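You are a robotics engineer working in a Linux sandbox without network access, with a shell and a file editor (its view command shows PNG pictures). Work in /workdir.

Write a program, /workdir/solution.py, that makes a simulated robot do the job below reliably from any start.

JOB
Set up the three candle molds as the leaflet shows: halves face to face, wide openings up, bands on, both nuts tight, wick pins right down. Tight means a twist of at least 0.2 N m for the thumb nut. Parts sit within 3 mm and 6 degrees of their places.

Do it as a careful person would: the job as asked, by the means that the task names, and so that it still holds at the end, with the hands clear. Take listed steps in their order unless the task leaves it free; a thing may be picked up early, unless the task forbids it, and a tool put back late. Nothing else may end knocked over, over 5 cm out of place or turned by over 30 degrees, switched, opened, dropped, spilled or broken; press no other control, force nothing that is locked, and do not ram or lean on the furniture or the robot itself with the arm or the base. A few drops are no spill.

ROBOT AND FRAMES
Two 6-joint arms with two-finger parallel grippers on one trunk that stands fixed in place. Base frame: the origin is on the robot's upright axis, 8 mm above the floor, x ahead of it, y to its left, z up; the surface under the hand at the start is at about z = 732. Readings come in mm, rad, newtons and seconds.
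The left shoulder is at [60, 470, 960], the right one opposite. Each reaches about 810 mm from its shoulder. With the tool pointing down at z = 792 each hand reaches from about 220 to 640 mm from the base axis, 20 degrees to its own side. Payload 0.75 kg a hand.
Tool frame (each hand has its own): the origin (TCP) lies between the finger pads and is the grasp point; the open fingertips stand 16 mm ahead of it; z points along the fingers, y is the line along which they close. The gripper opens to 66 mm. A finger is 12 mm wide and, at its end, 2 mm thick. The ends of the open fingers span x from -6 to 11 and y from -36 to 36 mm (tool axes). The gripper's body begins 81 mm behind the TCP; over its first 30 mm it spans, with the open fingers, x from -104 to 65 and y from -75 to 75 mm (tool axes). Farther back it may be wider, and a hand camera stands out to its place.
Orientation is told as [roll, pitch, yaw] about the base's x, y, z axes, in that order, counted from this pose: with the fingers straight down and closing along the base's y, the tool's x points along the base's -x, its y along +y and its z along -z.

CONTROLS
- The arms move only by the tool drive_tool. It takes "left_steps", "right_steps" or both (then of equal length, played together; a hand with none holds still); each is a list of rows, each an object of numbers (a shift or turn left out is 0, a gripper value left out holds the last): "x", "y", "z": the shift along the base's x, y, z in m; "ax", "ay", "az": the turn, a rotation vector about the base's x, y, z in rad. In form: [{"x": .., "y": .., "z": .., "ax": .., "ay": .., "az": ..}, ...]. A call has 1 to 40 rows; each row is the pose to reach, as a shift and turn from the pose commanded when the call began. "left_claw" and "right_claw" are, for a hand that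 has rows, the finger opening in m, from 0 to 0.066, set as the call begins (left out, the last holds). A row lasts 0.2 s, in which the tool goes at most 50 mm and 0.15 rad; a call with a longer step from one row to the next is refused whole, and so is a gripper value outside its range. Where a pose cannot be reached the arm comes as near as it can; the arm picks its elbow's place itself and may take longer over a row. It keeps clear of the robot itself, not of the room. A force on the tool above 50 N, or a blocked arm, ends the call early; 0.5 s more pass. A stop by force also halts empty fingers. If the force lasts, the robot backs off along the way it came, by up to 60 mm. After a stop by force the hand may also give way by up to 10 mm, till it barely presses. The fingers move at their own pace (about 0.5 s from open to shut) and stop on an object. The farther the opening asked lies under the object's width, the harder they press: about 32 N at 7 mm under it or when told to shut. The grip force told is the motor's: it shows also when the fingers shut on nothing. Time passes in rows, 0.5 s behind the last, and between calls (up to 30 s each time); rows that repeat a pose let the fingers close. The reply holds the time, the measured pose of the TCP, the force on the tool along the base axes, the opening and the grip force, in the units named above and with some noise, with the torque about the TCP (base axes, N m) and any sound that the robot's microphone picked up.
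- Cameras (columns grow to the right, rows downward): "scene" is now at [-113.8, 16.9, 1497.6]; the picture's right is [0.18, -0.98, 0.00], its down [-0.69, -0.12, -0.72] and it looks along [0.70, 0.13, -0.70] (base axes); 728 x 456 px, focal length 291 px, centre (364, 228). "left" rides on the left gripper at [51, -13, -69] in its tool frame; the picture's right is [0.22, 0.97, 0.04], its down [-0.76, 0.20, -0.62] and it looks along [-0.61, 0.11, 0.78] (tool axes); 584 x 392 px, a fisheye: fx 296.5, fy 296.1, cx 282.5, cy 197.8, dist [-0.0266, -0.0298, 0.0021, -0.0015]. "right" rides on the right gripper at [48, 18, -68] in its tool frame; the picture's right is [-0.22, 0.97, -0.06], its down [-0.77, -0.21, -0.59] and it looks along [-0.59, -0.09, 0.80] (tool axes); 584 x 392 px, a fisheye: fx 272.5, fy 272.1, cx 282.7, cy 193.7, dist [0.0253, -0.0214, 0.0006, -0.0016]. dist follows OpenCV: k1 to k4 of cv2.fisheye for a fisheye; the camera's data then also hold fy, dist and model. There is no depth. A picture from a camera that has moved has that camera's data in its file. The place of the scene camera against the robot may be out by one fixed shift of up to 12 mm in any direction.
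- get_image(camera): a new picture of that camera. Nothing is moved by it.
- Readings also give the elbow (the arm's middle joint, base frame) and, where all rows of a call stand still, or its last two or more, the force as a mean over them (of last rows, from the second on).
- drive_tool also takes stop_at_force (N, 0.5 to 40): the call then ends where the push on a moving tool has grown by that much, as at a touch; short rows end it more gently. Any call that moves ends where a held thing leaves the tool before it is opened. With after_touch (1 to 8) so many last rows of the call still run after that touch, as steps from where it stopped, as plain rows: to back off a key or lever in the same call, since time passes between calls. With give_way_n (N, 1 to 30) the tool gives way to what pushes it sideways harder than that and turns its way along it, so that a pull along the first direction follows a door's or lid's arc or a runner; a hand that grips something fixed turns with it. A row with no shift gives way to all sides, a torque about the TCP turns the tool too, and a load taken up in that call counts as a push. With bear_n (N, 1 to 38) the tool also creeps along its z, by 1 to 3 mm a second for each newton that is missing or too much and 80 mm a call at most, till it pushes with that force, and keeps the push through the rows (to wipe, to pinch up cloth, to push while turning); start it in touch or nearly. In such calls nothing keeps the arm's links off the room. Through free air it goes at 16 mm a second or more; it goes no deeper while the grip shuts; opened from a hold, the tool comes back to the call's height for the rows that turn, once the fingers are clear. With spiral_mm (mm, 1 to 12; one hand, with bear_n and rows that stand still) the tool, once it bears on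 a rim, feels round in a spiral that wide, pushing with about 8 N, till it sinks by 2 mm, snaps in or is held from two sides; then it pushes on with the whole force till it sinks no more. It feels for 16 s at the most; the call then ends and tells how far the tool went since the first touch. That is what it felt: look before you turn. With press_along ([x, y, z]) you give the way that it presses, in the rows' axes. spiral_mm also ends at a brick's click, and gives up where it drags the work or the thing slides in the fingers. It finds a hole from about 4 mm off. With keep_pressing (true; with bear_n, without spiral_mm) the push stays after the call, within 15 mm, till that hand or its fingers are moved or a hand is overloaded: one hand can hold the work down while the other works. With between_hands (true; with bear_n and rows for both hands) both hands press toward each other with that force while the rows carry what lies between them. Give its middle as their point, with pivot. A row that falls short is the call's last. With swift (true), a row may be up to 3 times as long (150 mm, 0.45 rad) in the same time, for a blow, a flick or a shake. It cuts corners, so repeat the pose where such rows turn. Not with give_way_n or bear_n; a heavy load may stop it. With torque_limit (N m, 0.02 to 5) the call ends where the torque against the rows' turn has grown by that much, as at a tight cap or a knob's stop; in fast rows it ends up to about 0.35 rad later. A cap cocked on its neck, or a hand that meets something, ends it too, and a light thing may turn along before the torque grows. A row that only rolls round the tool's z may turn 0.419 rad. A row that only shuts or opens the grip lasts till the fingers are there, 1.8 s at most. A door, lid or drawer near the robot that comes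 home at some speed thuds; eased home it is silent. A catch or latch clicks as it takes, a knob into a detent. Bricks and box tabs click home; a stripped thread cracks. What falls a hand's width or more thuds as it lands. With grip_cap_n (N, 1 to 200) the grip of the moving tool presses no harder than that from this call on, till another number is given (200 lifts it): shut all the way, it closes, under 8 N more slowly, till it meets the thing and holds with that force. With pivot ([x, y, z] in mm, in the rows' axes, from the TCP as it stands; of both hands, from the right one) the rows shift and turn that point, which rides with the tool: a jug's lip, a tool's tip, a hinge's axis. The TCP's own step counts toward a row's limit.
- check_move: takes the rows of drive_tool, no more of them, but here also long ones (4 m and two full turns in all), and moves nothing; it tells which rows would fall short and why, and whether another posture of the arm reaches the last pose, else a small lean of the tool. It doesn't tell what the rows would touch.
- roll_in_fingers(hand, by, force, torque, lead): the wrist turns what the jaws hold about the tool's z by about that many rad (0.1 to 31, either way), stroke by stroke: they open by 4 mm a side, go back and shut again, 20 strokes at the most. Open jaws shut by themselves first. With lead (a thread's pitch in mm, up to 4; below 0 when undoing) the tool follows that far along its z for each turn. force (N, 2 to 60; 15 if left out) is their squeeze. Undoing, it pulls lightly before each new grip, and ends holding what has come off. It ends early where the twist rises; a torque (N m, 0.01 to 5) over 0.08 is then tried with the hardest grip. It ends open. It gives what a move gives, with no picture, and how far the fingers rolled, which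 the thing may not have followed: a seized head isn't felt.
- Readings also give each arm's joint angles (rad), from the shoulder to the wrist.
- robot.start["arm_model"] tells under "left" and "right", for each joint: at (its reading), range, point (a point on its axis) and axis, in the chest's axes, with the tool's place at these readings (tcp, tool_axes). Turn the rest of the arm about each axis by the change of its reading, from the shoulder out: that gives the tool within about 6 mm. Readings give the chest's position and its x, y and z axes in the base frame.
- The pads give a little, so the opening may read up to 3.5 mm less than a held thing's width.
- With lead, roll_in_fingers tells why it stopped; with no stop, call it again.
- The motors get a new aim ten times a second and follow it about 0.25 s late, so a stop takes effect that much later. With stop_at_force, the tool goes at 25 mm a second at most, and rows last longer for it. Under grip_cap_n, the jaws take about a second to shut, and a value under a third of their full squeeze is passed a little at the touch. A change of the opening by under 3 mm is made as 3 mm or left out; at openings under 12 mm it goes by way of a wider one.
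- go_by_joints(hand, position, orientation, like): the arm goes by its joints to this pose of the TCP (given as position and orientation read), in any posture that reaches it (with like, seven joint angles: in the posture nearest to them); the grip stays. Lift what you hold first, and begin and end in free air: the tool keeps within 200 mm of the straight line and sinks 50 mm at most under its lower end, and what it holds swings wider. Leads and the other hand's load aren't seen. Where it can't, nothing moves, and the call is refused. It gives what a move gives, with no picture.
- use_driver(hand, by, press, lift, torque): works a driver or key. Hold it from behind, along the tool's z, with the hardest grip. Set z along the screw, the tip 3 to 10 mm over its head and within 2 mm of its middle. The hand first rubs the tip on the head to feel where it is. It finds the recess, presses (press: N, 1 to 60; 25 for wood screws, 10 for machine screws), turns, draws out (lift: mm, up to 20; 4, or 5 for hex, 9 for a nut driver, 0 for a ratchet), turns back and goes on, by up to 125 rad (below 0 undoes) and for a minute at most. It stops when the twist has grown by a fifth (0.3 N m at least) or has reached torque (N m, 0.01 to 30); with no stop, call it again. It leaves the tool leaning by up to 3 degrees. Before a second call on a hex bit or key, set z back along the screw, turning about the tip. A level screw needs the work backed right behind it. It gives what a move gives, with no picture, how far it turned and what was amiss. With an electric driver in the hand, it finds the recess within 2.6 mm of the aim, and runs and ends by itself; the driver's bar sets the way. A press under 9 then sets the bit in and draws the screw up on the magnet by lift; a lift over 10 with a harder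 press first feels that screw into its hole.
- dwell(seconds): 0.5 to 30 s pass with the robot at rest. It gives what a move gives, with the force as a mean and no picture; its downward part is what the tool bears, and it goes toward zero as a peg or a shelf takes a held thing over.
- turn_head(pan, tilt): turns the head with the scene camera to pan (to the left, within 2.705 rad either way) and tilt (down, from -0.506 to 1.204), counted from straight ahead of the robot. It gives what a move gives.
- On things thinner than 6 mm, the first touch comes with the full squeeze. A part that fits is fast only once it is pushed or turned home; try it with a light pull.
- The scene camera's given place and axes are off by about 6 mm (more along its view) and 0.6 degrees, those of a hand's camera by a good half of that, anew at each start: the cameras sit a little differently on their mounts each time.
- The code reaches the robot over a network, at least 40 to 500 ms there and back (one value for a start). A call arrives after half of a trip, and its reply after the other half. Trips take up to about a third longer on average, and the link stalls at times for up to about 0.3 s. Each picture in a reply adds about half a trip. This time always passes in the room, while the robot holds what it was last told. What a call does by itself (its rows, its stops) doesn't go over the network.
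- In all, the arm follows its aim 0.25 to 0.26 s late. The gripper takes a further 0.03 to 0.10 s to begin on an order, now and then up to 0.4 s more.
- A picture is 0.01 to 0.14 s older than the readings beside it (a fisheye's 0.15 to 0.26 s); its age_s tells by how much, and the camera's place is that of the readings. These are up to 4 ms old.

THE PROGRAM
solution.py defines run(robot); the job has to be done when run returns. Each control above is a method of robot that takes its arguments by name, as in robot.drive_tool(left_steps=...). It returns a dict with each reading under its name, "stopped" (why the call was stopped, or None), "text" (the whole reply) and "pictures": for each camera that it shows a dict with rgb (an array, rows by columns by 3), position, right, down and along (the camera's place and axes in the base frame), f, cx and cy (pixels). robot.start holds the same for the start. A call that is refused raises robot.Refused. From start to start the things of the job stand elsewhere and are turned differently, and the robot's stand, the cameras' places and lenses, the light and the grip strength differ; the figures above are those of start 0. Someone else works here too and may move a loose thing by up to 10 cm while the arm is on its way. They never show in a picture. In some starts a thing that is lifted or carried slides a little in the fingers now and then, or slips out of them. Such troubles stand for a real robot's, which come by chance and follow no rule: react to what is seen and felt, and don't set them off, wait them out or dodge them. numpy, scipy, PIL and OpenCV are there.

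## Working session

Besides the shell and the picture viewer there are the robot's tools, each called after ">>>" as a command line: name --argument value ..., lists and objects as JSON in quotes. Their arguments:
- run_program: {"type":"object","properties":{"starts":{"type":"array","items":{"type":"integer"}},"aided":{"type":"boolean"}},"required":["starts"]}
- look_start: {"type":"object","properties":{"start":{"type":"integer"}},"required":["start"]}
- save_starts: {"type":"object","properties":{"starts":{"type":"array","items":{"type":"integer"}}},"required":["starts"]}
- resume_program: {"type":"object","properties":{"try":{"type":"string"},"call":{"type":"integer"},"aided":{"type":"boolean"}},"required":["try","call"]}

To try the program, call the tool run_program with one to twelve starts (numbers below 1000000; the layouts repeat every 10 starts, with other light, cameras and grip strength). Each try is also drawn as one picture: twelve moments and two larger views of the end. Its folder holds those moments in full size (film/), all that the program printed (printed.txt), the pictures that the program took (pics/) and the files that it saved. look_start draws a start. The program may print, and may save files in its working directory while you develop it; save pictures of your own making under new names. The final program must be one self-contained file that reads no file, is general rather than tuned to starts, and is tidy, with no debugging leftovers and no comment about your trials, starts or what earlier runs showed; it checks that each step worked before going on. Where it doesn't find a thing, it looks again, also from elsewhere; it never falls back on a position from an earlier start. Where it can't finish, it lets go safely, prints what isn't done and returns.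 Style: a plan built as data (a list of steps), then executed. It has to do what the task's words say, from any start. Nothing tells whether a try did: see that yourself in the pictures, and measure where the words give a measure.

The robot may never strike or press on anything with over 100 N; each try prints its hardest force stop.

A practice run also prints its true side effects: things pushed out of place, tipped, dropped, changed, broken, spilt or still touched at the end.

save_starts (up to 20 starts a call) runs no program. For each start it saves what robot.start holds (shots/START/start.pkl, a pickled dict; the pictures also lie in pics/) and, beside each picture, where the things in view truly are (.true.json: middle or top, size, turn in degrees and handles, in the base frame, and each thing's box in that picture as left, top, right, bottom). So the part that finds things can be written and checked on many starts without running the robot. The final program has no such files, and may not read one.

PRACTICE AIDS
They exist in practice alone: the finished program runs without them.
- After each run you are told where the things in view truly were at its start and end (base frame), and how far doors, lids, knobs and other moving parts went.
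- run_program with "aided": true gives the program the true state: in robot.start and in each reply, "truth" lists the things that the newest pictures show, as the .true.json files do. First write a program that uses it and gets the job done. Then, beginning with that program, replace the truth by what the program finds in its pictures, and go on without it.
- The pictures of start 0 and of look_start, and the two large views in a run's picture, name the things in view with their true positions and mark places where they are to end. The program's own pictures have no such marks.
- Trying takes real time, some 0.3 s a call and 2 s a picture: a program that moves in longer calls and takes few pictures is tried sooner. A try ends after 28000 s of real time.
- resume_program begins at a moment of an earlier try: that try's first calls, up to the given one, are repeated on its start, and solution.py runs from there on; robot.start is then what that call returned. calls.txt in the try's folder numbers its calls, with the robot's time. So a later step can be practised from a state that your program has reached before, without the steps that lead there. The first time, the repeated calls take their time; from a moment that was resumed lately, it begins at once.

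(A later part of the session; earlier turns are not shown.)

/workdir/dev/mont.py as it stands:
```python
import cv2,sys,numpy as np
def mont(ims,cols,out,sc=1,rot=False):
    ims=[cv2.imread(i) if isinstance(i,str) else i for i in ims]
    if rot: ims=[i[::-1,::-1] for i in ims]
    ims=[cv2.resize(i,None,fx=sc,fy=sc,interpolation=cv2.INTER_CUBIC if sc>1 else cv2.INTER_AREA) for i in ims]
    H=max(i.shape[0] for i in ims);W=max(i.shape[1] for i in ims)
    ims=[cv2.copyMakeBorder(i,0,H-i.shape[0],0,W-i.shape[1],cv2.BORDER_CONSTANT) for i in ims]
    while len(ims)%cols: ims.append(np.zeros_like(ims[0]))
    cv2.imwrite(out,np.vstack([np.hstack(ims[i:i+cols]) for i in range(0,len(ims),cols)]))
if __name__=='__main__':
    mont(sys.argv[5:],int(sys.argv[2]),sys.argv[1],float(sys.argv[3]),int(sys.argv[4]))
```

>>> run_program --starts '[21,24,26,27,28,22,23,29]' --aided true

```text
start 21: the program ran to its end; ended at 273 s after 100 calls; force stops 0; side effects: none; picture: runs/023_start21/film.png
truly, at the start (base frame, mm): mold base middle [636.0, 99.0, 805.0], turned -91.0 degrees; mold half middle [696.0, 346.0, 775.0], turned 50.0 degrees; mold half middle [421.0, 347.0, 775.0], turned -164.0 degrees; mold half middle [440.0, 438.0, 775.0], turned 122.0 degrees; mold half middle [604.0, 499.0, 783.0], turned -88.0 degrees; mold half middle [471.0, 579.0, 775.0], turned 158.0 degrees; mold half middle [722.0, 479.0, 775.0], turned 131.0 degrees; mold band middle [504.0, -142.0, 745.0], turned -165.0 degrees; wick pin middle [604.0, -153.0, 807.0], turned -85.0 degrees; mold band middle [547.0, -227.0, 745.0], turned 73.0 degrees; wick pin middle [609.0, -213.0, 807.0], turned -85.0 degrees; mold band middle [571.0, -333.0, 744.0], turned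 -164.0 degrees; wick pin middle [615.0, -273.0, 807.0], turned -85.0 degrees; pouring plate middle [479.0, 130.0, 755.0], turned 70.0 degrees; pin bridge middle [420.0, 158.0, 750.0], turned 63.0 degrees; thumb nut middle [406.0, -108.0, 737.0], turned -180.0 degrees
truly, at the end (base frame, mm): mold base middle [263.0, 16.0, 805.0], turned -90.0 degrees; mold half middle [696.0, 346.0, 775.0], turned 50.0 degrees; mold half middle [421.0, 347.0, 775.0], turned -164.0 degrees; mold half middle [440.0, 438.0, 775.0], turned 122.0 degrees; mold half middle [604.0, 499.0, 783.0], turned -88.0 degrees; mold half middle [471.0, 579.0, 775.0], turned 158.0 degrees; mold half middle [722.0, 479.0, 775.0], turned 131.0 degrees; mold band middle [504.0, -142.0, 745.0], turned -165.0 degrees; wick pin middle [604.0, -153.0, 807.0], turned -85.0 degrees; mold band middle [547.0, -227.0, 745.0], turned 73.0 degrees; wick pin middle [609.0, -213.0, 807.0], turned -85.0 degrees; mold band middle [571.0, -333.0, 744.0], turned -164.0 degrees; wick pin middle [615.0, -273.0, 807.0], turned -85.0 degrees; pouring plate middle [479.0, 130.0, 755.0], turned 70.0 degrees; pin bridge middle [420.0, 158.0, 750.0], turned 63.0 degrees; thumb nut middle [406.0, -108.0, 737.0], turned -180.0 degrees

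start 24: the program ran to its end; ended at 395 s after 140 calls; force stops 0; side effects: none; picture: runs/023_start24/film.png
truly, at the start (base frame, mm): mold base middle [533.0, 200.0, 810.0], turned -84.0 degrees; mold half middle [330.0, 487.0, 781.0], turned -77.0 degrees; mold half middle [635.0, 492.0, 781.0], turned -51.0 degrees; mold half middle [432.0, 429.0, 789.0], turned -100.0 degrees; mold half middle [308.0, 334.0, 781.0], turned -77.0 degrees; mold half middle [663.0, 615.0, 781.0], turned -116.0 degrees; mold half middle [591.0, 268.0, 781.0], turned 100.0 degrees; mold band middle [556.0, -18.0, 751.0], turned -133.0 degrees; wick pin middle [607.0, -23.0, 813.0], turned -86.0 degrees; mold band middle [532.0, -82.0, 751.0], turned 164.0 degrees; wick pin middle [611.0, -83.0, 813.0], turned -86.0 degrees; mold band middle [612.0, -276.0, 743.0], turned 31.0 degrees; wick pin middle [615.0, -143.0, 813.0], turned -86.0 degrees; pouring plate middle [417.0, 182.0, 761.0], turned -105.0 degrees; pin bridge middle [296.0, 60.0, 749.0], turned -71.0 degrees; thumb nut middle [409.0, -32.0, 743.0], turned -7.0 degrees
truly, at the end (base frame, mm): mold base middle [262.0, 16.0, 810.0], turned -90.0 degrees; mold half middle [330.0, 487.0, 781.0], turned -77.0 degrees; mold half middle [635.0, 492.0, 781.0], turned -51.0 degrees; mold half middle [432.0, 429.0, 789.0], turned -100.0 degrees; mold half middle [308.0, 334.0, 781.0], turned -77.0 degrees; mold half middle [663.0, 615.0, 781.0], turned -116.0 degrees; mold half middle [324.0, 620.0, 781.0], turned -140.0 degrees; mold band middle [550.0, -37.0, 751.0], turned -130.0 degrees; wick pin middle [601.0, -40.0, 813.0], turned -83.0 degrees; mold band middle [529.0, -102.0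, 751.0], turned 166.0 degrees; wick pin middle [608.0, -100.0, 813.0], turned -83.0 degrees; mold band middle [612.0, -276.0, 743.0], turned 31.0 degrees; wick pin middle [615.0, -159.0, 813.0], turned -83.0 degrees; pouring plate middle [417.0, 182.0, 761.0], turned -105.0 degrees; pin bridge middle [413.0, -300.0, 749.0], turned 172.0 degrees; thumb nut middle [409.0, -32.0, 743.0], turned -7.0 degrees
Setback in 'bring the base within reach': the base is too heavy this far out

start 26: the program ran to its end; ended at 200 s after 73 calls; force stops 0; side effects: none; picture: runs/023_start26/film.png
truly, at the start (base frame, mm): mold base middle [579.0, 121.0, 824.0], turned -104.0 degrees; mold half middle [455.0, 451.0, 795.0], turned -137.0 degrees; mold half middle [421.0, 292.0, 795.0], turned -24.0 degrees; mold half middle [519.0, -278.0, 803.0], turned -95.0 degrees; mold half middle [418.0, 542.0, 795.0], turned 173.0 degrees; mold half middle [683.0, 165.0, 795.0], turned 31.0 degrees; mold half middle [762.0, 317.0, 795.0], turned -13.0 degrees; mold band middle [564.0, 494.0, 765.0], turned -76.0 degrees; wick pin middle [628.0, 486.0, 827.0], turned -83.0 degrees; mold band middle [583.0, 392.0, 765.0], turned -100.0 degrees; wick pin middle [635.0, 426.0, 827.0], turned -83.0 degrees; mold band middle [521.0, -383.0, 757.0], turned -110.0 degrees; wick pin middle [642.0, 366.0, 827.0], turned -83.0 degrees; pouring plate middle [451.0, 104.0, 775.0], turned 106.0 degrees; pin bridge middle [349.0, 27.0, 767.0], turned -98.0 degrees; thumb nut middle [453.0, -172.0, 757.0], turned -177.0 degrees
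truly, at the end (base frame, mm): mold base middle [267.0, 15.0, 824.0], turned -89.0 degrees; mold half middle [455.0, 451.0, 795.0], turned -137.0 degrees; mold half middle [421.0, 292.0, 795.0], turned -24.0 degrees; mold half middle [519.0, -278.0, 803.0], turned -95.0 degrees; mold half middle [418.0, 542.0, 795.0], turned 173.0 degrees; mold half middle [683.0, 165.0, 795.0], turned 31.0 degrees; mold half middle [762.0, 317.0, 795.0], turned -13.0 degrees; mold band middle [564.0, 494.0, 765.0], turned -76.0 degrees; wick pin middle [628.0, 486.0, 827.0], turned -83.0 degrees; mold band middle [583.0, 392.0, 765.0], turned -100.0 degrees; wick pin middle [635.0, 426.0, 827.0], turned -83.0 degrees; mold band middle [521.0, -383.0, 757.0], turned -110.0 degrees; wick pin middle [642.0, 366.0, 827.0], turned -83.0 degrees; pouring plate middle [450.0, 104.0, 775.0], turned 105.0 degrees; pin bridge middle [320.0, 483.0, 763.0], turned -88.0 degrees; thumb nut middle [453.0, -172.0, 757.0], turned -177.0 degrees

start 27: the program ran to its end; ended at 622 s after 193 calls; force stops 0; side effects: none; picture: runs/023_start27/film.png
truly, at the start (base frame, mm): mold base middle [592.0, 153.0, 827.0], turned -101.0 degrees; mold half middle [703.0, 459.0, 796.0], turned 76.0 degrees; mold half middle [341.0, 423.0, 796.0], turned -3.0 degrees; mold half middle [295.0, 128.0, 796.0], turned -135.0 degrees; mold half middle [633.0, 543.0, 804.0], turned -94.0 degrees; mold half middle [780.0, 437.0, 796.0], turned 80.0 degrees; mold half middle [431.0, 398.0, 796.0], turned 142.0 degrees; mold band middle [532.0, -97.0, 763.0], turned 43.0 degrees; wick pin middle [612.0, -89.0, 830.0], turned -75.0 degrees; mold band middle [558.0, -170.0,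 763.0], turned 94.0 degrees; wick pin middle [628.0, -151.0, 830.0], turned -75.0 degrees; mold band middle [525.0, -319.0, 760.0], turned 20.0 degrees; wick pin middle [645.0, -213.0, 830.0], turned -75.0 degrees; pouring plate middle [472.0, 160.0, 773.0], turned 92.0 degrees; pin bridge middle [400.0, 128.0, 768.0], turned 100.0 degrees; thumb nut middle [484.0, -149.0, 763.0], turned 142.0 degrees
truly, at the end (base frame, mm): mold base middle [592.0, 153.0, 827.0], turned -101.0 degrees; mold half middle [703.0, 459.0, 796.0], turned 76.0 degrees; mold half middle [341.0, 423.0, 796.0], turned -3.0 degrees; mold half middle [349.0, 595.0, 796.0], turned 146.0 degrees; mold half middle [633.0, 543.0, 804.0], turned -94.0 degrees; mold half middle [780.0, 437.0, 796.0], turned 80.0 degrees; mold half middle [431.0, 398.0, 796.0], turned 142.0 degrees; mold band middle [532.0, -97.0, 763.0], turned 43.0 degrees; wick pin middle [612.0, -89.0, 830.0], turned -75.0 degrees; mold band middle [558.0, -170.0, 763.0], turned 94.0 degrees; wick pin middle [628.0, -151.0, 830.0], turned -75.0 degrees; mold band middle [525.0, -319.0, 760.0], turned 20.0 degrees; wick pin middle [645.0, -213.0, 830.0], turned -75.0 degrees; pouring plate middle [472.0, 160.0, 773.0], turned 92.0 degrees; pin bridge middle [400.0, 128.0, 768.0], turned 100.0 degrees; thumb nut middle [484.0, -149.0, 763.0], turned 142.0 degrees
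Setback in 'bring the base within reach': the base isn't where it was
Setback in 'bring the base within reach': the base isn't where it was
Setback in 'bring the base within reach': the base isn't where it was
Setback in 'bring the base within reach': the base isn't where it was
Setback in 'bring the base within reach': the base isn't where it was
Setback in 'bring the base within reach': the base isn't where it was
Setback in 'bring the base within reach': the base isn't where it was
Setback in 'bring the base within reach': the base isn't where it was
Setback in 'bring the base within reach': the base isn't where it was
Setback in 'bring the base within reach': the base isn't where it was
Not done: bring the base within reach; stand the left rear half in the base; stand the middle rear half in the

start 28: the program ran to its end; ended at 796 s after 255 calls; force stops 0; side effects: none; picture: runs/023_start28/film.png
truly, at the start (base frame, mm): mold base middle [635.0, 86.0, 822.0], turned 90.0 degrees; mold half middle [613.0, 574.0, 792.0], turned 164.0 degrees; mold half middle [768.0, 416.0, 792.0], turned -89.0 degrees; mold half middle [414.0, 198.0, 792.0], turned -94.0 degrees; mold half middle [681.0, 377.0, 792.0], turned -103.0 degrees; mold half middle [411.0, 309.0, 792.0], turned -110.0 degrees; mold half middle [401.0, 373.0, 792.0], turned 167.0 degrees; mold band middle [575.0, -164.0, 761.0], turned 147.0 degrees; wick pin middle [672.0, -176.0, 825.0], turned -91.0 degrees; mold band middle [610.0, -258.0, 761.0], turned 95.0 degrees; wick pin middle [672.0, -238.0, 825.0], turned -91.0 degrees; mold band middle [561.0, -346.0, 761.0], turned 94.0 degrees; wick pin middle [671.0, -300.0, 825.0], turned -91.0 degrees; pouring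 plate middle [485.0, 82.0, 771.0], turned -83.0 degrees; pin bridge middle [364.0, -50.0, 759.0], turned -86.0 degrees; thumb nut middle [550.0, -216.0, 761.0], turned -112.0 degrees
truly, at the end (base frame, mm): mold base middle [576.0, 59.0, 822.0], turned 94.0 degrees; mold half middle [613.0, 574.0, 792.0], turned 164.0 degrees; mold half middle [768.0, 416.0, 792.0], turned -89.0 degrees; mold half middle [414.0, 198.0, 792.0], turned -94.0 degrees; mold half middle [681.0, 377.0, 792.0], turned -103.0 degrees; mold half middle [411.0, 309.0, 792.0], turned -110.0 degrees; mold half middle [401.0, 373.0, 792.0], turned 167.0 degrees; mold band middle [575.0, -164.0, 761.0], turned 147.0 degrees; wick pin middle [672.0, -176.0, 825.0], turned -91.0 degrees; mold band middle [610.0, -258.0, 761.0], turned 95.0 degrees; wick pin middle [672.0, -238.0, 825.0], turned -91.0 degrees; mold band middle [561.0, -346.0, 761.0], turned 94.0 degrees; wick pin middle [671.0, -300.0, 825.0], turned -91.0 degrees; pouring plate middle [485.0, 82.0, 771.0], turned -83.0 degrees; pin bridge middle [364.0, -50.0, 759.0], turned -86.0 degrees; thumb nut middle [550.0, -216.0, 761.0], turned -112.0 degrees
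Setback in 'bring the base within reach': the base is too heavy this far out
Setback in 'bring the base within reach': the base isn't where it was
Setback in 'bring the base within reach': the base isn't where it was
Setback in 'bring the base within reach': the base is too heavy this far out
Setback in 'bring the base within reach': the base isn't where it was
Setback in 'bring the base within reach': the base isn't where it was
Setback in 'bring the base within reach': the base isn't where it was
Setback in 'bring the base within reach': the base isn't where it was
Setback in 'bring the base within reach': the base isn't where it was
Setback in 'bring the base within reach': the base isn't where it was
Not done: bring the base within reach; stand the left rear half in the base; stand the middle rear half in the

start 22: the program ran to its end; ended at 647 s after 191 calls; force stops 0; side effects: none; picture: runs/023_start22/film.png
truly, at the start (base frame, mm): mold base middle [549.0, -9.0, 814.0], turned -86.0 degrees; mold half middle [262.0, 206.0, 784.0], turned 0.0 degrees; mold half middle [416.0, 225.0, 784.0], turned 128.0 degrees; mold half middle [429.0, 415.0, 784.0], turned -92.0 degrees; mold half middle [719.0, 194.0, 784.0], turned 141.0 degrees; mold half middle [709.0, 273.0, 784.0], turned -76.0 degrees; mold half middle [281.0, 93.0, 784.0], turned -101.0 degrees; mold band middle [523.0, -273.0, 754.0], turned 32.0 degrees; wick pin middle [595.0, -290.0, 817.0], turned -88.0 degrees; mold band middle [526.0, -359.0, 754.0], turned 78.0 degrees; wick pin middle [597.0, -352.0, 817.0], turned -88.0 degrees; mold band middle [496.0, -447.0, 754.0], turned 122.0 degrees; wick pin middle [598.0, -413.0, 817.0], turned -88.0 degrees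; pouring plate middle [456.0, 26.0, 764.0], turned 105.0 degrees; pin bridge middle [364.0, -127.0, 757.0], turned -100.0 degrees; thumb nut middle [477.0, -305.0, 754.0], turned 95.0 degrees
truly, at the end (base frame, mm): mold base middle [549.0, -9.0, 814.0], turned -86.0 degrees; mold half middle [354.0, 469.0, 784.0], turned 51.0 degrees; mold half middle [416.0, 225.0, 784.0], turned 128.0 degrees; mold half middle [429.0, 415.0, 784.0], turned -92.0 degrees; mold half middle [719.0, 194.0, 784.0], turned 141.0 degrees; mold half middle [709.0, 273.0, 784.0], turned -76.0 degrees; mold half middle [321.0, 316.0, 784.0], turned 16.0 degrees; mold band middle [523.0, -273.0, 754.0], turned 32.0 degrees; wick pin middle [595.0, -290.0, 817.0], turned -88.0 degrees; mold band middle [526.0, -359.0, 754.0], turned 78.0 degrees; wick pin middle [597.0, -352.0, 817.0], turned -88.0 degrees; mold band middle [496.0, -447.0, 754.0], turned 122.0 degrees; wick pin middle [598.0, -413.0, 817.0], turned -88.0 degrees; pouring plate middle [456.0, 26.0, 764.0], turned 105.0 degrees; pin bridge middle [364.0, -127.0, 757.0], turned -100.0 degrees; thumb nut middle [477.0, -305.0, 754.0], turned 95.0 degrees
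Setback in 'bring the base within reach': the base isn't where it was
Setback in 'bring the base within reach': the base isn't where it was
Setback in 'bring the base within reach': the base isn't where it was
Setback in 'bring the base within reach': the base isn't where it was
Setback in 'bring the base within reach': the base isn't where it was
Setback in 'bring the base within reach': the base isn't where it was
Setback in 'bring the base within reach': the base isn't where it was
Setback in 'bring the base within reach': the base isn't where it was
Setback in 'bring the base within reach': the base isn't where it was
Setback in 'bring the base within reach': the base isn't where it was
Not done: bring the base within reach; stand the left rear half in the base; stand the middle rear half in the

start 23: the program ran to its end; ended at 602 s after 166 calls; force stops 0; side effects: none; picture: runs/023_start23/film.png
truly, at the start (base frame, mm): mold base middle [568.0, 20.0, 815.0], turned -86.0 degrees; mold half middle [741.0, 288.0, 786.0], turned 16.0 degrees; mold half middle [677.0, 63.0, 786.0], turned 120.0 degrees; mold half middle [460.0, 380.0, 786.0], turned 176.0 degrees; mold half middle [712.0, 343.0, 786.0], turned -170.0 degrees; mold half middle [575.0, 493.0, 786.0], turned 16.0 degrees; mold half middle [430.0, 272.0, 786.0], turned -22.0 degrees; mold band middle [517.0, -232.0, 755.0], turned 42.0 degrees; wick pin middle [590.0, -243.0, 818.0], turned -83.0 degrees; mold band middle [515.0, -309.0, 755.0], turned -159.0 degrees; wick pin middle [598.0, -304.0, 818.0], turned -83.0 degrees; mold band middle [487.0, -425.0, 753.0], turned -168.0 degrees; wick pin middle [606.0, -364.0, 818.0], turned -83.0 degrees; pouring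 plate middle [490.0, -15.0, 765.0], turned -82.0 degrees; pin bridge middle [327.0, 113.0, 753.0], turned 80.0 degrees; thumb nut middle [481.0, -257.0, 755.0], turned 123.0 degrees
truly, at the end (base frame, mm): mold base middle [568.0, 20.0, 815.0], turned -86.0 degrees; mold half middle [741.0, 288.0, 786.0], turned 16.0 degrees; mold half middle [677.0, 63.0, 786.0], turned 120.0 degrees; mold half middle [460.0, 380.0, 786.0], turned 176.0 degrees; mold half middle [712.0, 343.0, 786.0], turned -170.0 degrees; mold half middle [575.0, 493.0, 786.0], turned 16.0 degrees; mold half middle [430.0, 272.0, 786.0], turned -22.0 degrees; mold band middle [517.0, -232.0, 755.0], turned 42.0 degrees; wick pin middle [590.0, -243.0, 818.0], turned -83.0 degrees; mold band middle [515.0, -309.0, 755.0], turned -159.0 degrees; wick pin middle [598.0, -304.0, 818.0], turned -83.0 degrees; mold band middle [487.0, -425.0, 753.0], turned -168.0 degrees; wick pin middle [606.0, -364.0, 818.0], turned -83.0 degrees; pouring plate middle [490.0, -15.0, 765.0], turned -82.0 degrees; pin bridge middle [326.0, 116.0, 753.0], turned 80.0 degrees; thumb nut middle [481.0, -257.0, 755.0], turned 123.0 degrees
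Setback in 'bring the base within reach': the bridge has slipped out
Setback in 'bring the base within reach': the base isn't where it was
Setback in 'bring the base within reach': the base isn't where it was
Setback in 'bring the base within reach': the base isn't where it was
Setback in 'bring the base within reach': the base isn't where it was
Setback in 'bring the base within reach': the base isn't where it was
Setback in 'bring the base within reach': the base isn't where it was
Setback in 'bring the base within reach': the base isn't where it was
Setback in 'bring the base within reach': the base isn't where it was
Setback in 'bring the base within reach': the base isn't where it was
Not done: bring the base within reach; stand the left rear half in the base; stand the middle rear half in the

start 29: the program ran to its end; ended at 618 s after 178 calls; force stops 0; side effects: none; picture: runs/023_start29/film.png
truly, at the start (base frame, mm): mold base middle [578.0, 53.0, 816.0], turned -91.0 degrees; mold half middle [791.0, 422.0, 788.0], turned -16.0 degrees; mold half middle [365.0, 325.0, 788.0], turned 56.0 degrees; mold half middle [438.0, 277.0, 788.0], turned -133.0 degrees; mold half middle [776.0, 251.0, 788.0], turned -57.0 degrees; mold half middle [669.0, 67.0, 788.0], turned 64.0 degrees; mold half middle [325.0, 171.0, 788.0], turned -139.0 degrees; mold band middle [476.0, -219.0, 758.0], turned -62.0 degrees; wick pin middle [585.0, -227.0, 819.0], turned -81.0 degrees; mold band middle [534.0, -296.0, 758.0], turned -167.0 degrees; wick pin middle [594.0, -286.0, 819.0], turned -81.0 degrees; mold band middle [533.0, -414.0, 756.0], turned 126.0 degrees; wick pin middle [603.0, -345.0, 819.0], turned -81.0 degrees; pouring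 plate middle [482.0, 22.0, 768.0], turned -86.0 degrees; pin bridge middle [392.0, 42.0, 763.0], turned 98.0 degrees; thumb nut middle [311.0, -101.0, 750.0], turned 0.0 degrees
truly, at the end (base frame, mm): mold base middle [578.0, 53.0, 816.0], turned -91.0 degrees; mold half middle [791.0, 422.0, 788.0], turned -16.0 degrees; mold half middle [365.0, 325.0, 788.0], turned 56.0 degrees; mold half middle [438.0, 277.0, 788.0], turned -133.0 degrees; mold half middle [776.0, 251.0, 788.0], turned -57.0 degrees; mold half middle [669.0, 67.0, 788.0], turned 64.0 degrees; mold half middle [482.0, 519.0, 788.0], turned -26.0 degrees; mold band middle [476.0, -219.0, 758.0], turned -62.0 degrees; wick pin middle [585.0, -227.0, 819.0], turned -81.0 degrees; mold band middle [534.0, -296.0, 758.0], turned -167.0 degrees; wick pin middle [594.0, -286.0, 819.0], turned -81.0 degrees; mold band middle [533.0, -414.0, 756.0], turned 126.0 degrees; wick pin middle [603.0, -345.0, 819.0], turned -81.0 degrees; pouring plate middle [482.0, 22.0, 768.0], turned -86.0 degrees; pin bridge middle [392.0, 42.0, 763.0], turned 98.0 degrees; thumb nut middle [359.0, -32.0, 750.0], turned 0.0 degrees
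Setback in 'bring the base within reach': the nut isn't where it was
Setback in 'bring the base within reach': the base isn't where it was
Setback in 'bring the base within reach': the base isn't where it was
Setback in 'bring the base within reach': the base isn't where it was
Setback in 'bring the base within reach': the base isn't where it was
Setback in 'bring the base within reach': the base isn't where it was
Setback in 'bring the base within reach': the base isn't where it was
Setback in 'bring the base within reach': the base isn't where it was
Setback in 'bring the base within reach': the base isn't where it was
Setback in 'bring the base within reach': the base isn't where it was
Not done: bring the base within reach; stand the left rear half in the base; stand the middle rear half in the
```

```bash
cd /workdir; sed -n '/===== 1/,$p' runs/023_start23/trace.txt | cut -c1-220 | head -34; echo; sed -n '/===== 1/,$p' runs/023_start28/trace.txt | cut -c1-200 | grep -v scale | head -60
```

```text
26 90s ===== 1 bring the base within reach cpu 35
26 90s scale 102.08 table 738.81 plate3[488 -13] bridge3[324 115] base3[566  23] half3[427 275] half3[676  67] pin2[ 606 -363] pin3[ 598 -303] pin3[ 589 -243] nut3[ 379 -298] nut3[ 481 -256] band3[ 515 -309] band3[ 516 -
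29 101s   lifting place 14 [0.0 0.0 0.0 0.0 0.0 0.0] []
31 106s   look left *bridge:0.99/0 base:0.95/0
31 106s   turns bridge 0.99 by 0 next 0
33 112s pick bridge [324.6 115.0 752.0] left rating 0.95 lean 10.00 width 16.33 camera below
35 119s   look left *bridge:1.00/1
38 126s   width 15.60 of 16.33
39 128s TEXT stopped in row 5 (left hand): the held thing left the tool; the commanded pose is now the measured one
39 128s SETBACK the bridge has slipped out
43 136s   look left *base:0.97/0
46 151s   look right *base:0.96/1
46 151s ===== 1 bring the base within reach cpu 38
46 151s scale 101.98 table 738.23 plate3[488 -14] base3[566  22] half3[427 275] half3[677  66] pin2[ 606 -364] pin3[ 598 -303] pin3[ 589 -243] nut3[ 378 -298] nut3[ 480 -256] band3[ 515 -310] band3[ 517 -232] band3[ 487 
48 160s   lifting place 14 [0.0 0.0 0.0 0.0 0.0 0.0] []
48 160s   tilt 4.94 top 30
48 160s   stud grip left 0.78 ([0.69, -0.13, -0.71], 118.0)
48 160s   stud grip right 0.80 ([0.79, 0.06, -0.62], 118.0)
51 173s   look left *base:0.93/1
52 173s   look right
52 173s SETBACK the base isn't where it was
57 188s   look left *base:0.97/0
60 203s   look right *base:0.96/1
60 203s ===== 1 bring the base within reach cpu 40
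60 203s scale 102.03 table 737.91 plate3[488 -14] base3[567  22] half3[428 275] half3[677  66] pin3[ 606 -364] pin3[ 598 -303] pin3[ 589 -242] nut3[ 379 -298] nut3[ 481 -256] band3[ 516 -310] band3[ 517 -231] band3[ 488 
62 212s   lifting place 14 [0.0 0.0 0.0 0.0 0.0 0.0] []
62 212s   tilt 4.88 top 30.11
62 212s   stud grip left 0.78 ([0.69, -0.13, -0.71], 118.0)
62 212s   stud grip right 0.80 ([0.79, 0.06, -0.62], 118.0)
65 225s   look left *base:0.94/1
66 225s   look right
66 225s SETBACK the base isn't where it was
71 240s   look left *base:0.97/0
74 255s   look right *base:0.96/0

26 78s ===== 1 bring the base within reach cpu 34
29 88s   lifting place 13.84 [2.5 -40.2 0.0 -0.0 -0.0 -2.5] []
29 88s   stud grip left 0.91 ([0.62, -0.6, -0.5], 50.0)
29 88s   stud grip right 0.52 ([0.83, 0.24, -0.5], 85.0)
32 102s   look left *base:0.94/1
33 102s   look right *base:0.95/3 pin:0.30/3 pin:0.49/1
38 113s   carry [2.2 -0.7 0.4] [4.3 -0.7 1.2] -2.46 -1.53
39 114s   carry [-0.1 -1.1 0.4] [1.6 -0.9 1.2] -2.24 -0.28
46 137s   look left *base:0.97/0
49 154s   look right *base:0.96/2
51 163s   tilt 9.96 top 95.24
51 163s   stud grip left 0.84 ([0.79, -0.02, -0.62], 118.0)
51 163s   stud grip right 0.77 ([0.69, 0.17, -0.71], 118.0)
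54 174s   look left *base:0.94/0
55 174s   look right *base:0.96/1 pin:0.12/1
61 186s   carry [-0.8 0.6 -4.5] [-0.1 1.4 -12.9] -1.28 -12.64
62 187s   carry [-0.3 -1.6 -3.8] [0.3 -0.5 -13.9] -6.25 -24.64
63 188s   carry [0.1 -1.7 -3.9] [-0.3 -0.7 -13.5] -11.22 -36.64
66 195s SETBACK the base is too heavy this far out
71 206s   look left *base:0.99/5
74 220s   look right *base:0.98/1
74 220s ===== 1 bring the base within reach cpu 40
76 229s   lifting place 15.24 [-5.3 -11.0 0.0 -0.0 -0.0 4.9] []
76 229s   stud grip left 0.76 ([0.37, -0.7, -0.62], 50.0)
76 229s   stud grip right 0.78 ([0.38, 0.6, -0.71], 50.0)
79 241s   look left *base:0.84/1
80 241s   look right *base:0.95/0
87 253s   carry [1.6 0.5 -0.4] [-0.7 -0.3 -0.6] 0.12 2.06
88 255s   carry [1.0 2.1 -0.5] [-0.8 1.4 0.4] -0.67 2.42
94 274s   look left *base:0.97/0
97 292s   look right *base:0.97/1
99 300s   tilt 9.99 top 97.16
99 300s   stud grip left 0.81 ([0.79, 0.03, -0.62], 118.0)
99 300s   stud grip right 0.76 ([0.79, 0.03, -0.62], 118.0)
102 311s   look left *base:0.93/0
103 311s   look right pin:0.29/21
103 311s SETBACK the base isn't where it was
108 324s   look left *base:0.99/0
111 338s   look right *base:0.97/1
111 338s ===== 1 bring the base within reach cpu 46
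113 346s   lifting place 15.77 [0.0 0.0 0.0 0.0 0.0 0.0] []
113 346s   tilt 9.99 top 97.14
113 346s   stud grip left 0.81 ([0.79, 0.03, -0.62], 118.0)
113 346s   stud grip right 0.76 ([0.79, 0.03, -0.62], 118.0)
116 358s   look left *base:0.90/0
117 358s   look right
117 358s SETBACK the base isn't where it was
122 371s   look left *base:0.98/0
125 384s   look right *base:0.97/0
125 384s ===== 1 bring the base within reach cpu 48
127 393s   lifting place 15.75 [0.0 0.0 0.0 0.0 0.0 0.0] []
127 393s   tilt 10.05 top 97.15
127 393s   stud grip left 0.81 ([0.79, 0.03, -0.62], 118.0)
127 393s   stud grip right 0.76 ([0.79, 0.03, -0.62], 118.0)
130 405s   look left *base:0.96/0
131 405s   look right *base:0.94/1
139 418s   carry [-3.0 -0.6 -3.0] [0.2 2.0 -16.0] -1.08 -12.84
140 420s   carry [0.2 -2.5 5.7] [2.7 -3.3 8.2] 2.39 -4.11
141 421s   carry [0.4 -1.1 3.9] [2.0 -1.8 8.1] 5.59 4.52
144 428s SETBACK the base is too heavy this far out
```

```bash
cd /workdir && for s in 24 21 26; do sed -n '/===== 1/,$p' runs/023_start$s/trace.txt | cut -c1-170 | grep -v scale | head -70; echo; done; grep -B8 -A3 "nut isn't" runs/023_start29/trace.txt | cut -c1-200; sed -n '/===== 1/,$p' runs/023_start29/trace.txt | grep -E 'found|lost|pick'
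```

```text
26 77s ===== 1 bring the base within reach cpu 36
29 87s   lifting place 12.31 [16.3 10.8 -0.0 0.0 0.0 -14.1] ['half']
31 96s   look left base:0.97/2 *half:0.82/1
31 96s   turns half 0.82 by 0 next 0.82
33 103s pick half [593.4 263.4 777.6] left rating 0.95 lean 15.00 width 41.70 camera below
35 108s   look left base:0.95/0 *half:0.80/1
38 113s   width 40.70 of 41.70
40 115s   look left base:0.97/0 *half:0.86/0
40 115s put down half [327.0 617.1 734.4]
42 121s   look left *half:0.81/0
44 125s   rests at 1.18 up 1.00
48 134s   lifting place 13.49 [9.3 20.8 0.0 0.0 0.0 -16.3] []
50 145s   look left *bridge:0.95/4 base:1.00/0
50 145s   turns bridge 0.95 by 0 next 0
52 154s pick bridge [296.9 57.8 748.4] right rating 0.95 lean 10.00 width 15.89 camera below
54 161s   look right *bridge:0.82/0 base:1.00/0
57 166s   width 15.60 of 15.89
59 168s   look right *bridge:0.92/1 base:0.92/1
59 168s put down bridge [408.0 -304.0 734.5]
61 174s   look right *bridge:0.92/0
63 178s   rests at 1.19 up 1.00
67 186s   lifting place 13.80 [12.1 14.2 0.0 0.0 0.0 -15.9] []
67 186s   stud grip left 0.59 ([0.66, 0.25, -0.71], 50.0)
67 186s   stud grip right 0.35 ([0.64, 0.46, -0.62], 85.0)
70 199s   look left *base:0.92/2
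71 199s   look right *base:0.95/0
77 209s   carry [0.7 0.1 0.6] [2.9 -0.7 -0.2] 0.99 3.98
78 211s   carry [0.1 -1.0 0.5] [0.6 -2.2 -0.2] 2.00 5.12
84 232s   look left *base:0.97/0 half:0.86/33
87 250s   look right *base:0.97/0 pin:0.52/0
89 258s   tilt 14.94 top 30
89 258s   stud grip left 0.74 ([0.7, 0.07, -0.71], 118.0)
89 258s   stud grip right 0.65 ([0.66, 0.25, -0.71], 118.0)
92 269s   look left *base:0.81/1
93 269s   look right *base:0.95/0
99 281s   carry [-1.2 -1.9 -4.4] [0.1 1.3 -16.5] -1.74 -12.99
100 282s   carry [-1.3 -2.9 -4.4] [-0.6 0.5 -16.1] -7.07 -24.99
101 283s   carry [-1.5 -5.1 -2.9] [-1.9 -0.8 -16.9] -10.50 -36.99
104 289s SETBACK the base is too heavy this far out
109 306s   look left *base:0.96/7 band:0.47/15 band:0.83/70
112 321s   look right *base:0.97/1 pin:0.80/53 pin:0.88/38 pin:0.88/38 band:0.45/2 band:0.58/11
112 321s ===== 1 bring the base within reach cpu 50
114 327s   lifting place 16 [0.0 0.0 0.0 0.0 0.0 0.0] []
114 327s   tilt 15.00 top 30.04
114 327s   stud grip left 0.77 ([0.71, 0.05, -0.71], 118.0)
114 327s   stud grip right 0.85 ([0.17, 0.85, -0.5], 118.0)
117 338s   look left *base:0.89/1
118 338s   look right *base:0.87/0
125 351s   carry [1.0 0.0 1.9] [2.7 -0.3 4.7] 3.14 1.30
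126 353s   carry [1.0 -0.9 1.3] [2.3 -0.4 1.9] 1.70 0.39
127 356s   carry [-0.0 -0.5 -0.5] [0.7 0.4 0.3] 0.51 -0.55
128 358s   carry [-1.0 -0.8 0.9] [-1.5 0.0 0.4] 3.69 1.07
129 360s   carry [-0.9 -0.8 0.2] [-1.1 0.1 0.1] 6.80 2.20
130 363s   carry [0.3 -0.5 2.7] [0.6 0.6 0.8] 11.28 3.07
131 364s   carry [-1.5 -1.0 0.9] [-1.3 -0.1 -0.0] 11.17 3.38
137 381s   look left *base:0.96/1 band:0.49/5
140 395s   look right *base:0.93/1
140 395s ===== 2 stand the left rear half in the base cpu 53

26 77s ===== 1 bring the base within reach cpu 33
29 88s   lifting place 13.83 [27.1 -41.8 0.0 0.0 -0.0 0.5] []
31 93s   look right base:0.90/0 *nut:0.94/1 band:0.57/7 band:0.55/6
31 93s   turns nut 0.94 by 0 next 0
33 98s pick nut [355.8 -143.0 735.2] right rating 1.00 lean 0.00 width 28.02 camera above
35 103s   look right pin:0.33/0 pin:0.31/0 *nut:0.80/0 pin:0.42/0
38 108s   width 26.90 of 28.02
40 110s   look right *nut:0.89/1
40 110s put down nut [360.0 -328.0 730.2]
42 118s   look right *nut:0.89/3
44 122s   rests at -0.94 up 1.00
48 134s   lifting place 13.81 [11.2 -42.1 0.0 -0.0 0.0 -5.2] []
48 134s   stud grip left 0.74 ([0.49, -0.51, -0.71], 50.0)
48 134s   stud grip right 0.37 ([0.84, 0.21, -0.5], 85.0)
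51 146s   look left *base:0.92/1 band:0.59/24
52 146s   look right *base:0.95/1
56 153s   settle miss 3.56 attempt 0 [-4.0 2.7 -0.6 -0.2 -2.5 -4.1]
61 160s   carry [0.6 -1.1 -0.4] [1.6 -1.7 0.7] 1.81 3.67
62 161s   carry [1.8 -0.2 -0.4] [3.3 -0.8 0.6] -1.24 1.98
68 183s   look left *base:0.98/0 band:0.55/37 band:0.51/10
71 200s   look right *base:0.97/0 band:0.47/38
73 208s   tilt 9.95 top 33.63
73 208s   stud grip left 0.73 ([0.5, -0.36, -0.79], 118.0)
73 208s   stud grip right 0.72 ([0.56, 0.25, -0.79], 118.0)
76 218s   look left *base:0.97/1 pin:0.55/0
77 218s   look right *base:0.94/0 half:0.34/0
85 231s   carry [2.3 2.5 2.3] [2.8 0.8 4.5] 1.57 3.46
86 233s   carry [0.2 2.3 0.6] [2.8 0.6 3.1] 2.68 1.12
87 236s   carry [0.1 -1.8 0.9] [0.2 -2.7 1.9] 2.81 6.74
88 238s   carry [-0.8 -0.2 0.9] [-1.4 -0.8 1.9] 5.69 11.42
89 241s   carry [1.4 -0.8 0.3] [0.9 -1.0 -1.0] 3.28 11.16
90 244s   carry [0.7 0.5 1.8] [1.8 0.6 0.8] 5.11 9.54
91 246s   carry [-1.9 0.6 -0.7] [-2.3 1.1 -1.6] 7.33 6.20
97 259s   look left *base:0.97/1
100 273s   look right *base:0.98/0
100 273s ===== 2 stand the left rear half in the base cpu 42

26 82s ===== 1 bring the base within reach cpu 38
29 90s   lifting place 14 [0.0 0.0 0.0 0.0 0.0 0.0] []
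31 95s   look left *bridge:0.82/0 base:0.93/0
31 95s   turns bridge 0.82 by 0 next 0
33 100s pick bridge [344.5 24.8 766.7] left rating 1.00 lean 0.00 width 16.07 camera below
35 106s   look left *bridge:0.93/0
38 112s   width 15.90 of 16.07
40 113s   look left *bridge:0.92/0
40 113s put down bridge [320.0 480.0 748.6]
42 120s   look left *bridge:0.90/0
44 124s   rests at -0.03 up 1.00
48 132s   lifting place 14 [0.0 0.0 0.0 0.0 0.0 0.0] []
48 132s   tilt 9.97 top 30
48 132s   stud grip left 0.84 ([0.79, 0.01, -0.62], 118.0)
48 132s   stud grip right 0.85 ([0.22, 0.84, -0.5], 118.0)
51 144s   look left *base:0.88/1
52 144s   look right *base:0.85/1
58 156s   carry [1.2 1.4 0.3] [2.5 0.2 1.8] 2.18 1.86
59 157s   carry [0.3 0.1 0.7] [1.9 -1.0 1.1] 2.95 1.23
60 160s   carry [1.4 0.3 0.3] [1.1 0.1 1.6] 3.28 1.25
61 163s   carry [-0.2 -0.6 0.2] [-0.5 -0.3 -0.3] 2.82 2.15
62 166s   carry [-0.7 -0.7 -0.6] [-0.3 -0.2 -0.6] 2.09 2.29
63 168s   carry [-0.5 0.0 1.8] [-0.3 0.7 1.1] 7.89 4.39
64 170s   carry [-0.4 -1.3 1.3] [-0.3 -0.5 1.5] 9.79 7.68
70 186s   look left *base:0.95/1
73 200s   look right *base:0.97/1
73 200s ===== 2 stand the left rear half in the base cpu 43

41 129s put down half [487.3 518.7 740.0]
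43 136s   look left *half:0.91/0 band:0.52/4
45 140s   rests at -0.99 up 1.00
49 148s   lifting place 14 [0.0 0.0 0.0 0.0 0.0 0.0] []
51 153s   look right base:0.97/0 *nut:0.98/1 band:0.20/13
51 153s   turns nut 0.98 by 0 next 0
53 158s pick nut [314.6 -100.4 746.7] right rating 1.00 lean 0.00 width 27.67 camera below
55 164s   look right base:0.87/0 *nut:0.00/0
55 164s SETBACK the nut isn't where it was
60 181s   look left *base:0.95/0 nut:0.23/1 band:0.14/2
63 198s   look right *base:0.95/0 nut:0.54/8
63 198s ===== 1 bring the base within reach cpu 47
33 114s pick half [328.6 171.1 785.1] left rating 0.95 lean 15.00 width 41.49 camera below
53 158s pick nut [314.6 -100.4 746.7] right rating 1.00 lean 0.00 width 27.67 camera below
67 212s   lost nut [314.3 -100.4 746.9]
67 212s   found nut [366.2 -26.8 743.0] 1.00 up [0.0 0.0 1.0]
```

```bash
cd /workdir && grep -h "turns half" runs/02[13]*/trace.txt | awk '{print $5,$7,$9}' | tr '\n' ';'; python3 dev/mont.py v/a.png 2 0.75 0 runs/023_start24/o0031.jpg runs/023_start24/o0035.jpg runs/023_start21/o0031.jpg runs/023_start21/o0068.jpg
```

```text
0.96 0 0.77;0.95 0 0.69;0.94 0 0.70;0.85 0 0.67;0.89 0 0.68;0.98 0 0.67;0.88 0 0.69;0.83 0 0.68;1.00 0 0.73;0.92 0 0.73;0.93 0 0.87;0.99 100 0.96;0.98 0 0.96;0.98 0 0.96;0.95 0 0.68;0.90 0 0.70;0.97 0 0.77;0.96 0 0.70;0.92 0 0.75;0.95 0 0.72;0.99 0 0.74;0.96 0 0.77;0.89 0 0.70;0.87 0 0.71;0.97 0 0.92;0.96 0 0.93;0.95 0 0.92;0.96 0 0.94;0.96 0 0.92;0.96 0 0.93;0.96 0 0.93;0.94 0 0.71;0.93 0 0.72;0.88 0 0.68;0.88 0 0.63;0.94 20 0.70;0.95 0 0.76;0.96 0 0.76;0.96 0 0.76;0.95 0 0.74;0.97 0 0.76;0.96 0 0.74;0.95 0 0.75;0.94 0 0.77;0.90 0 0.84;0.82 0 0.82;0.97 0 0.92;0.97 0 0.94;
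```

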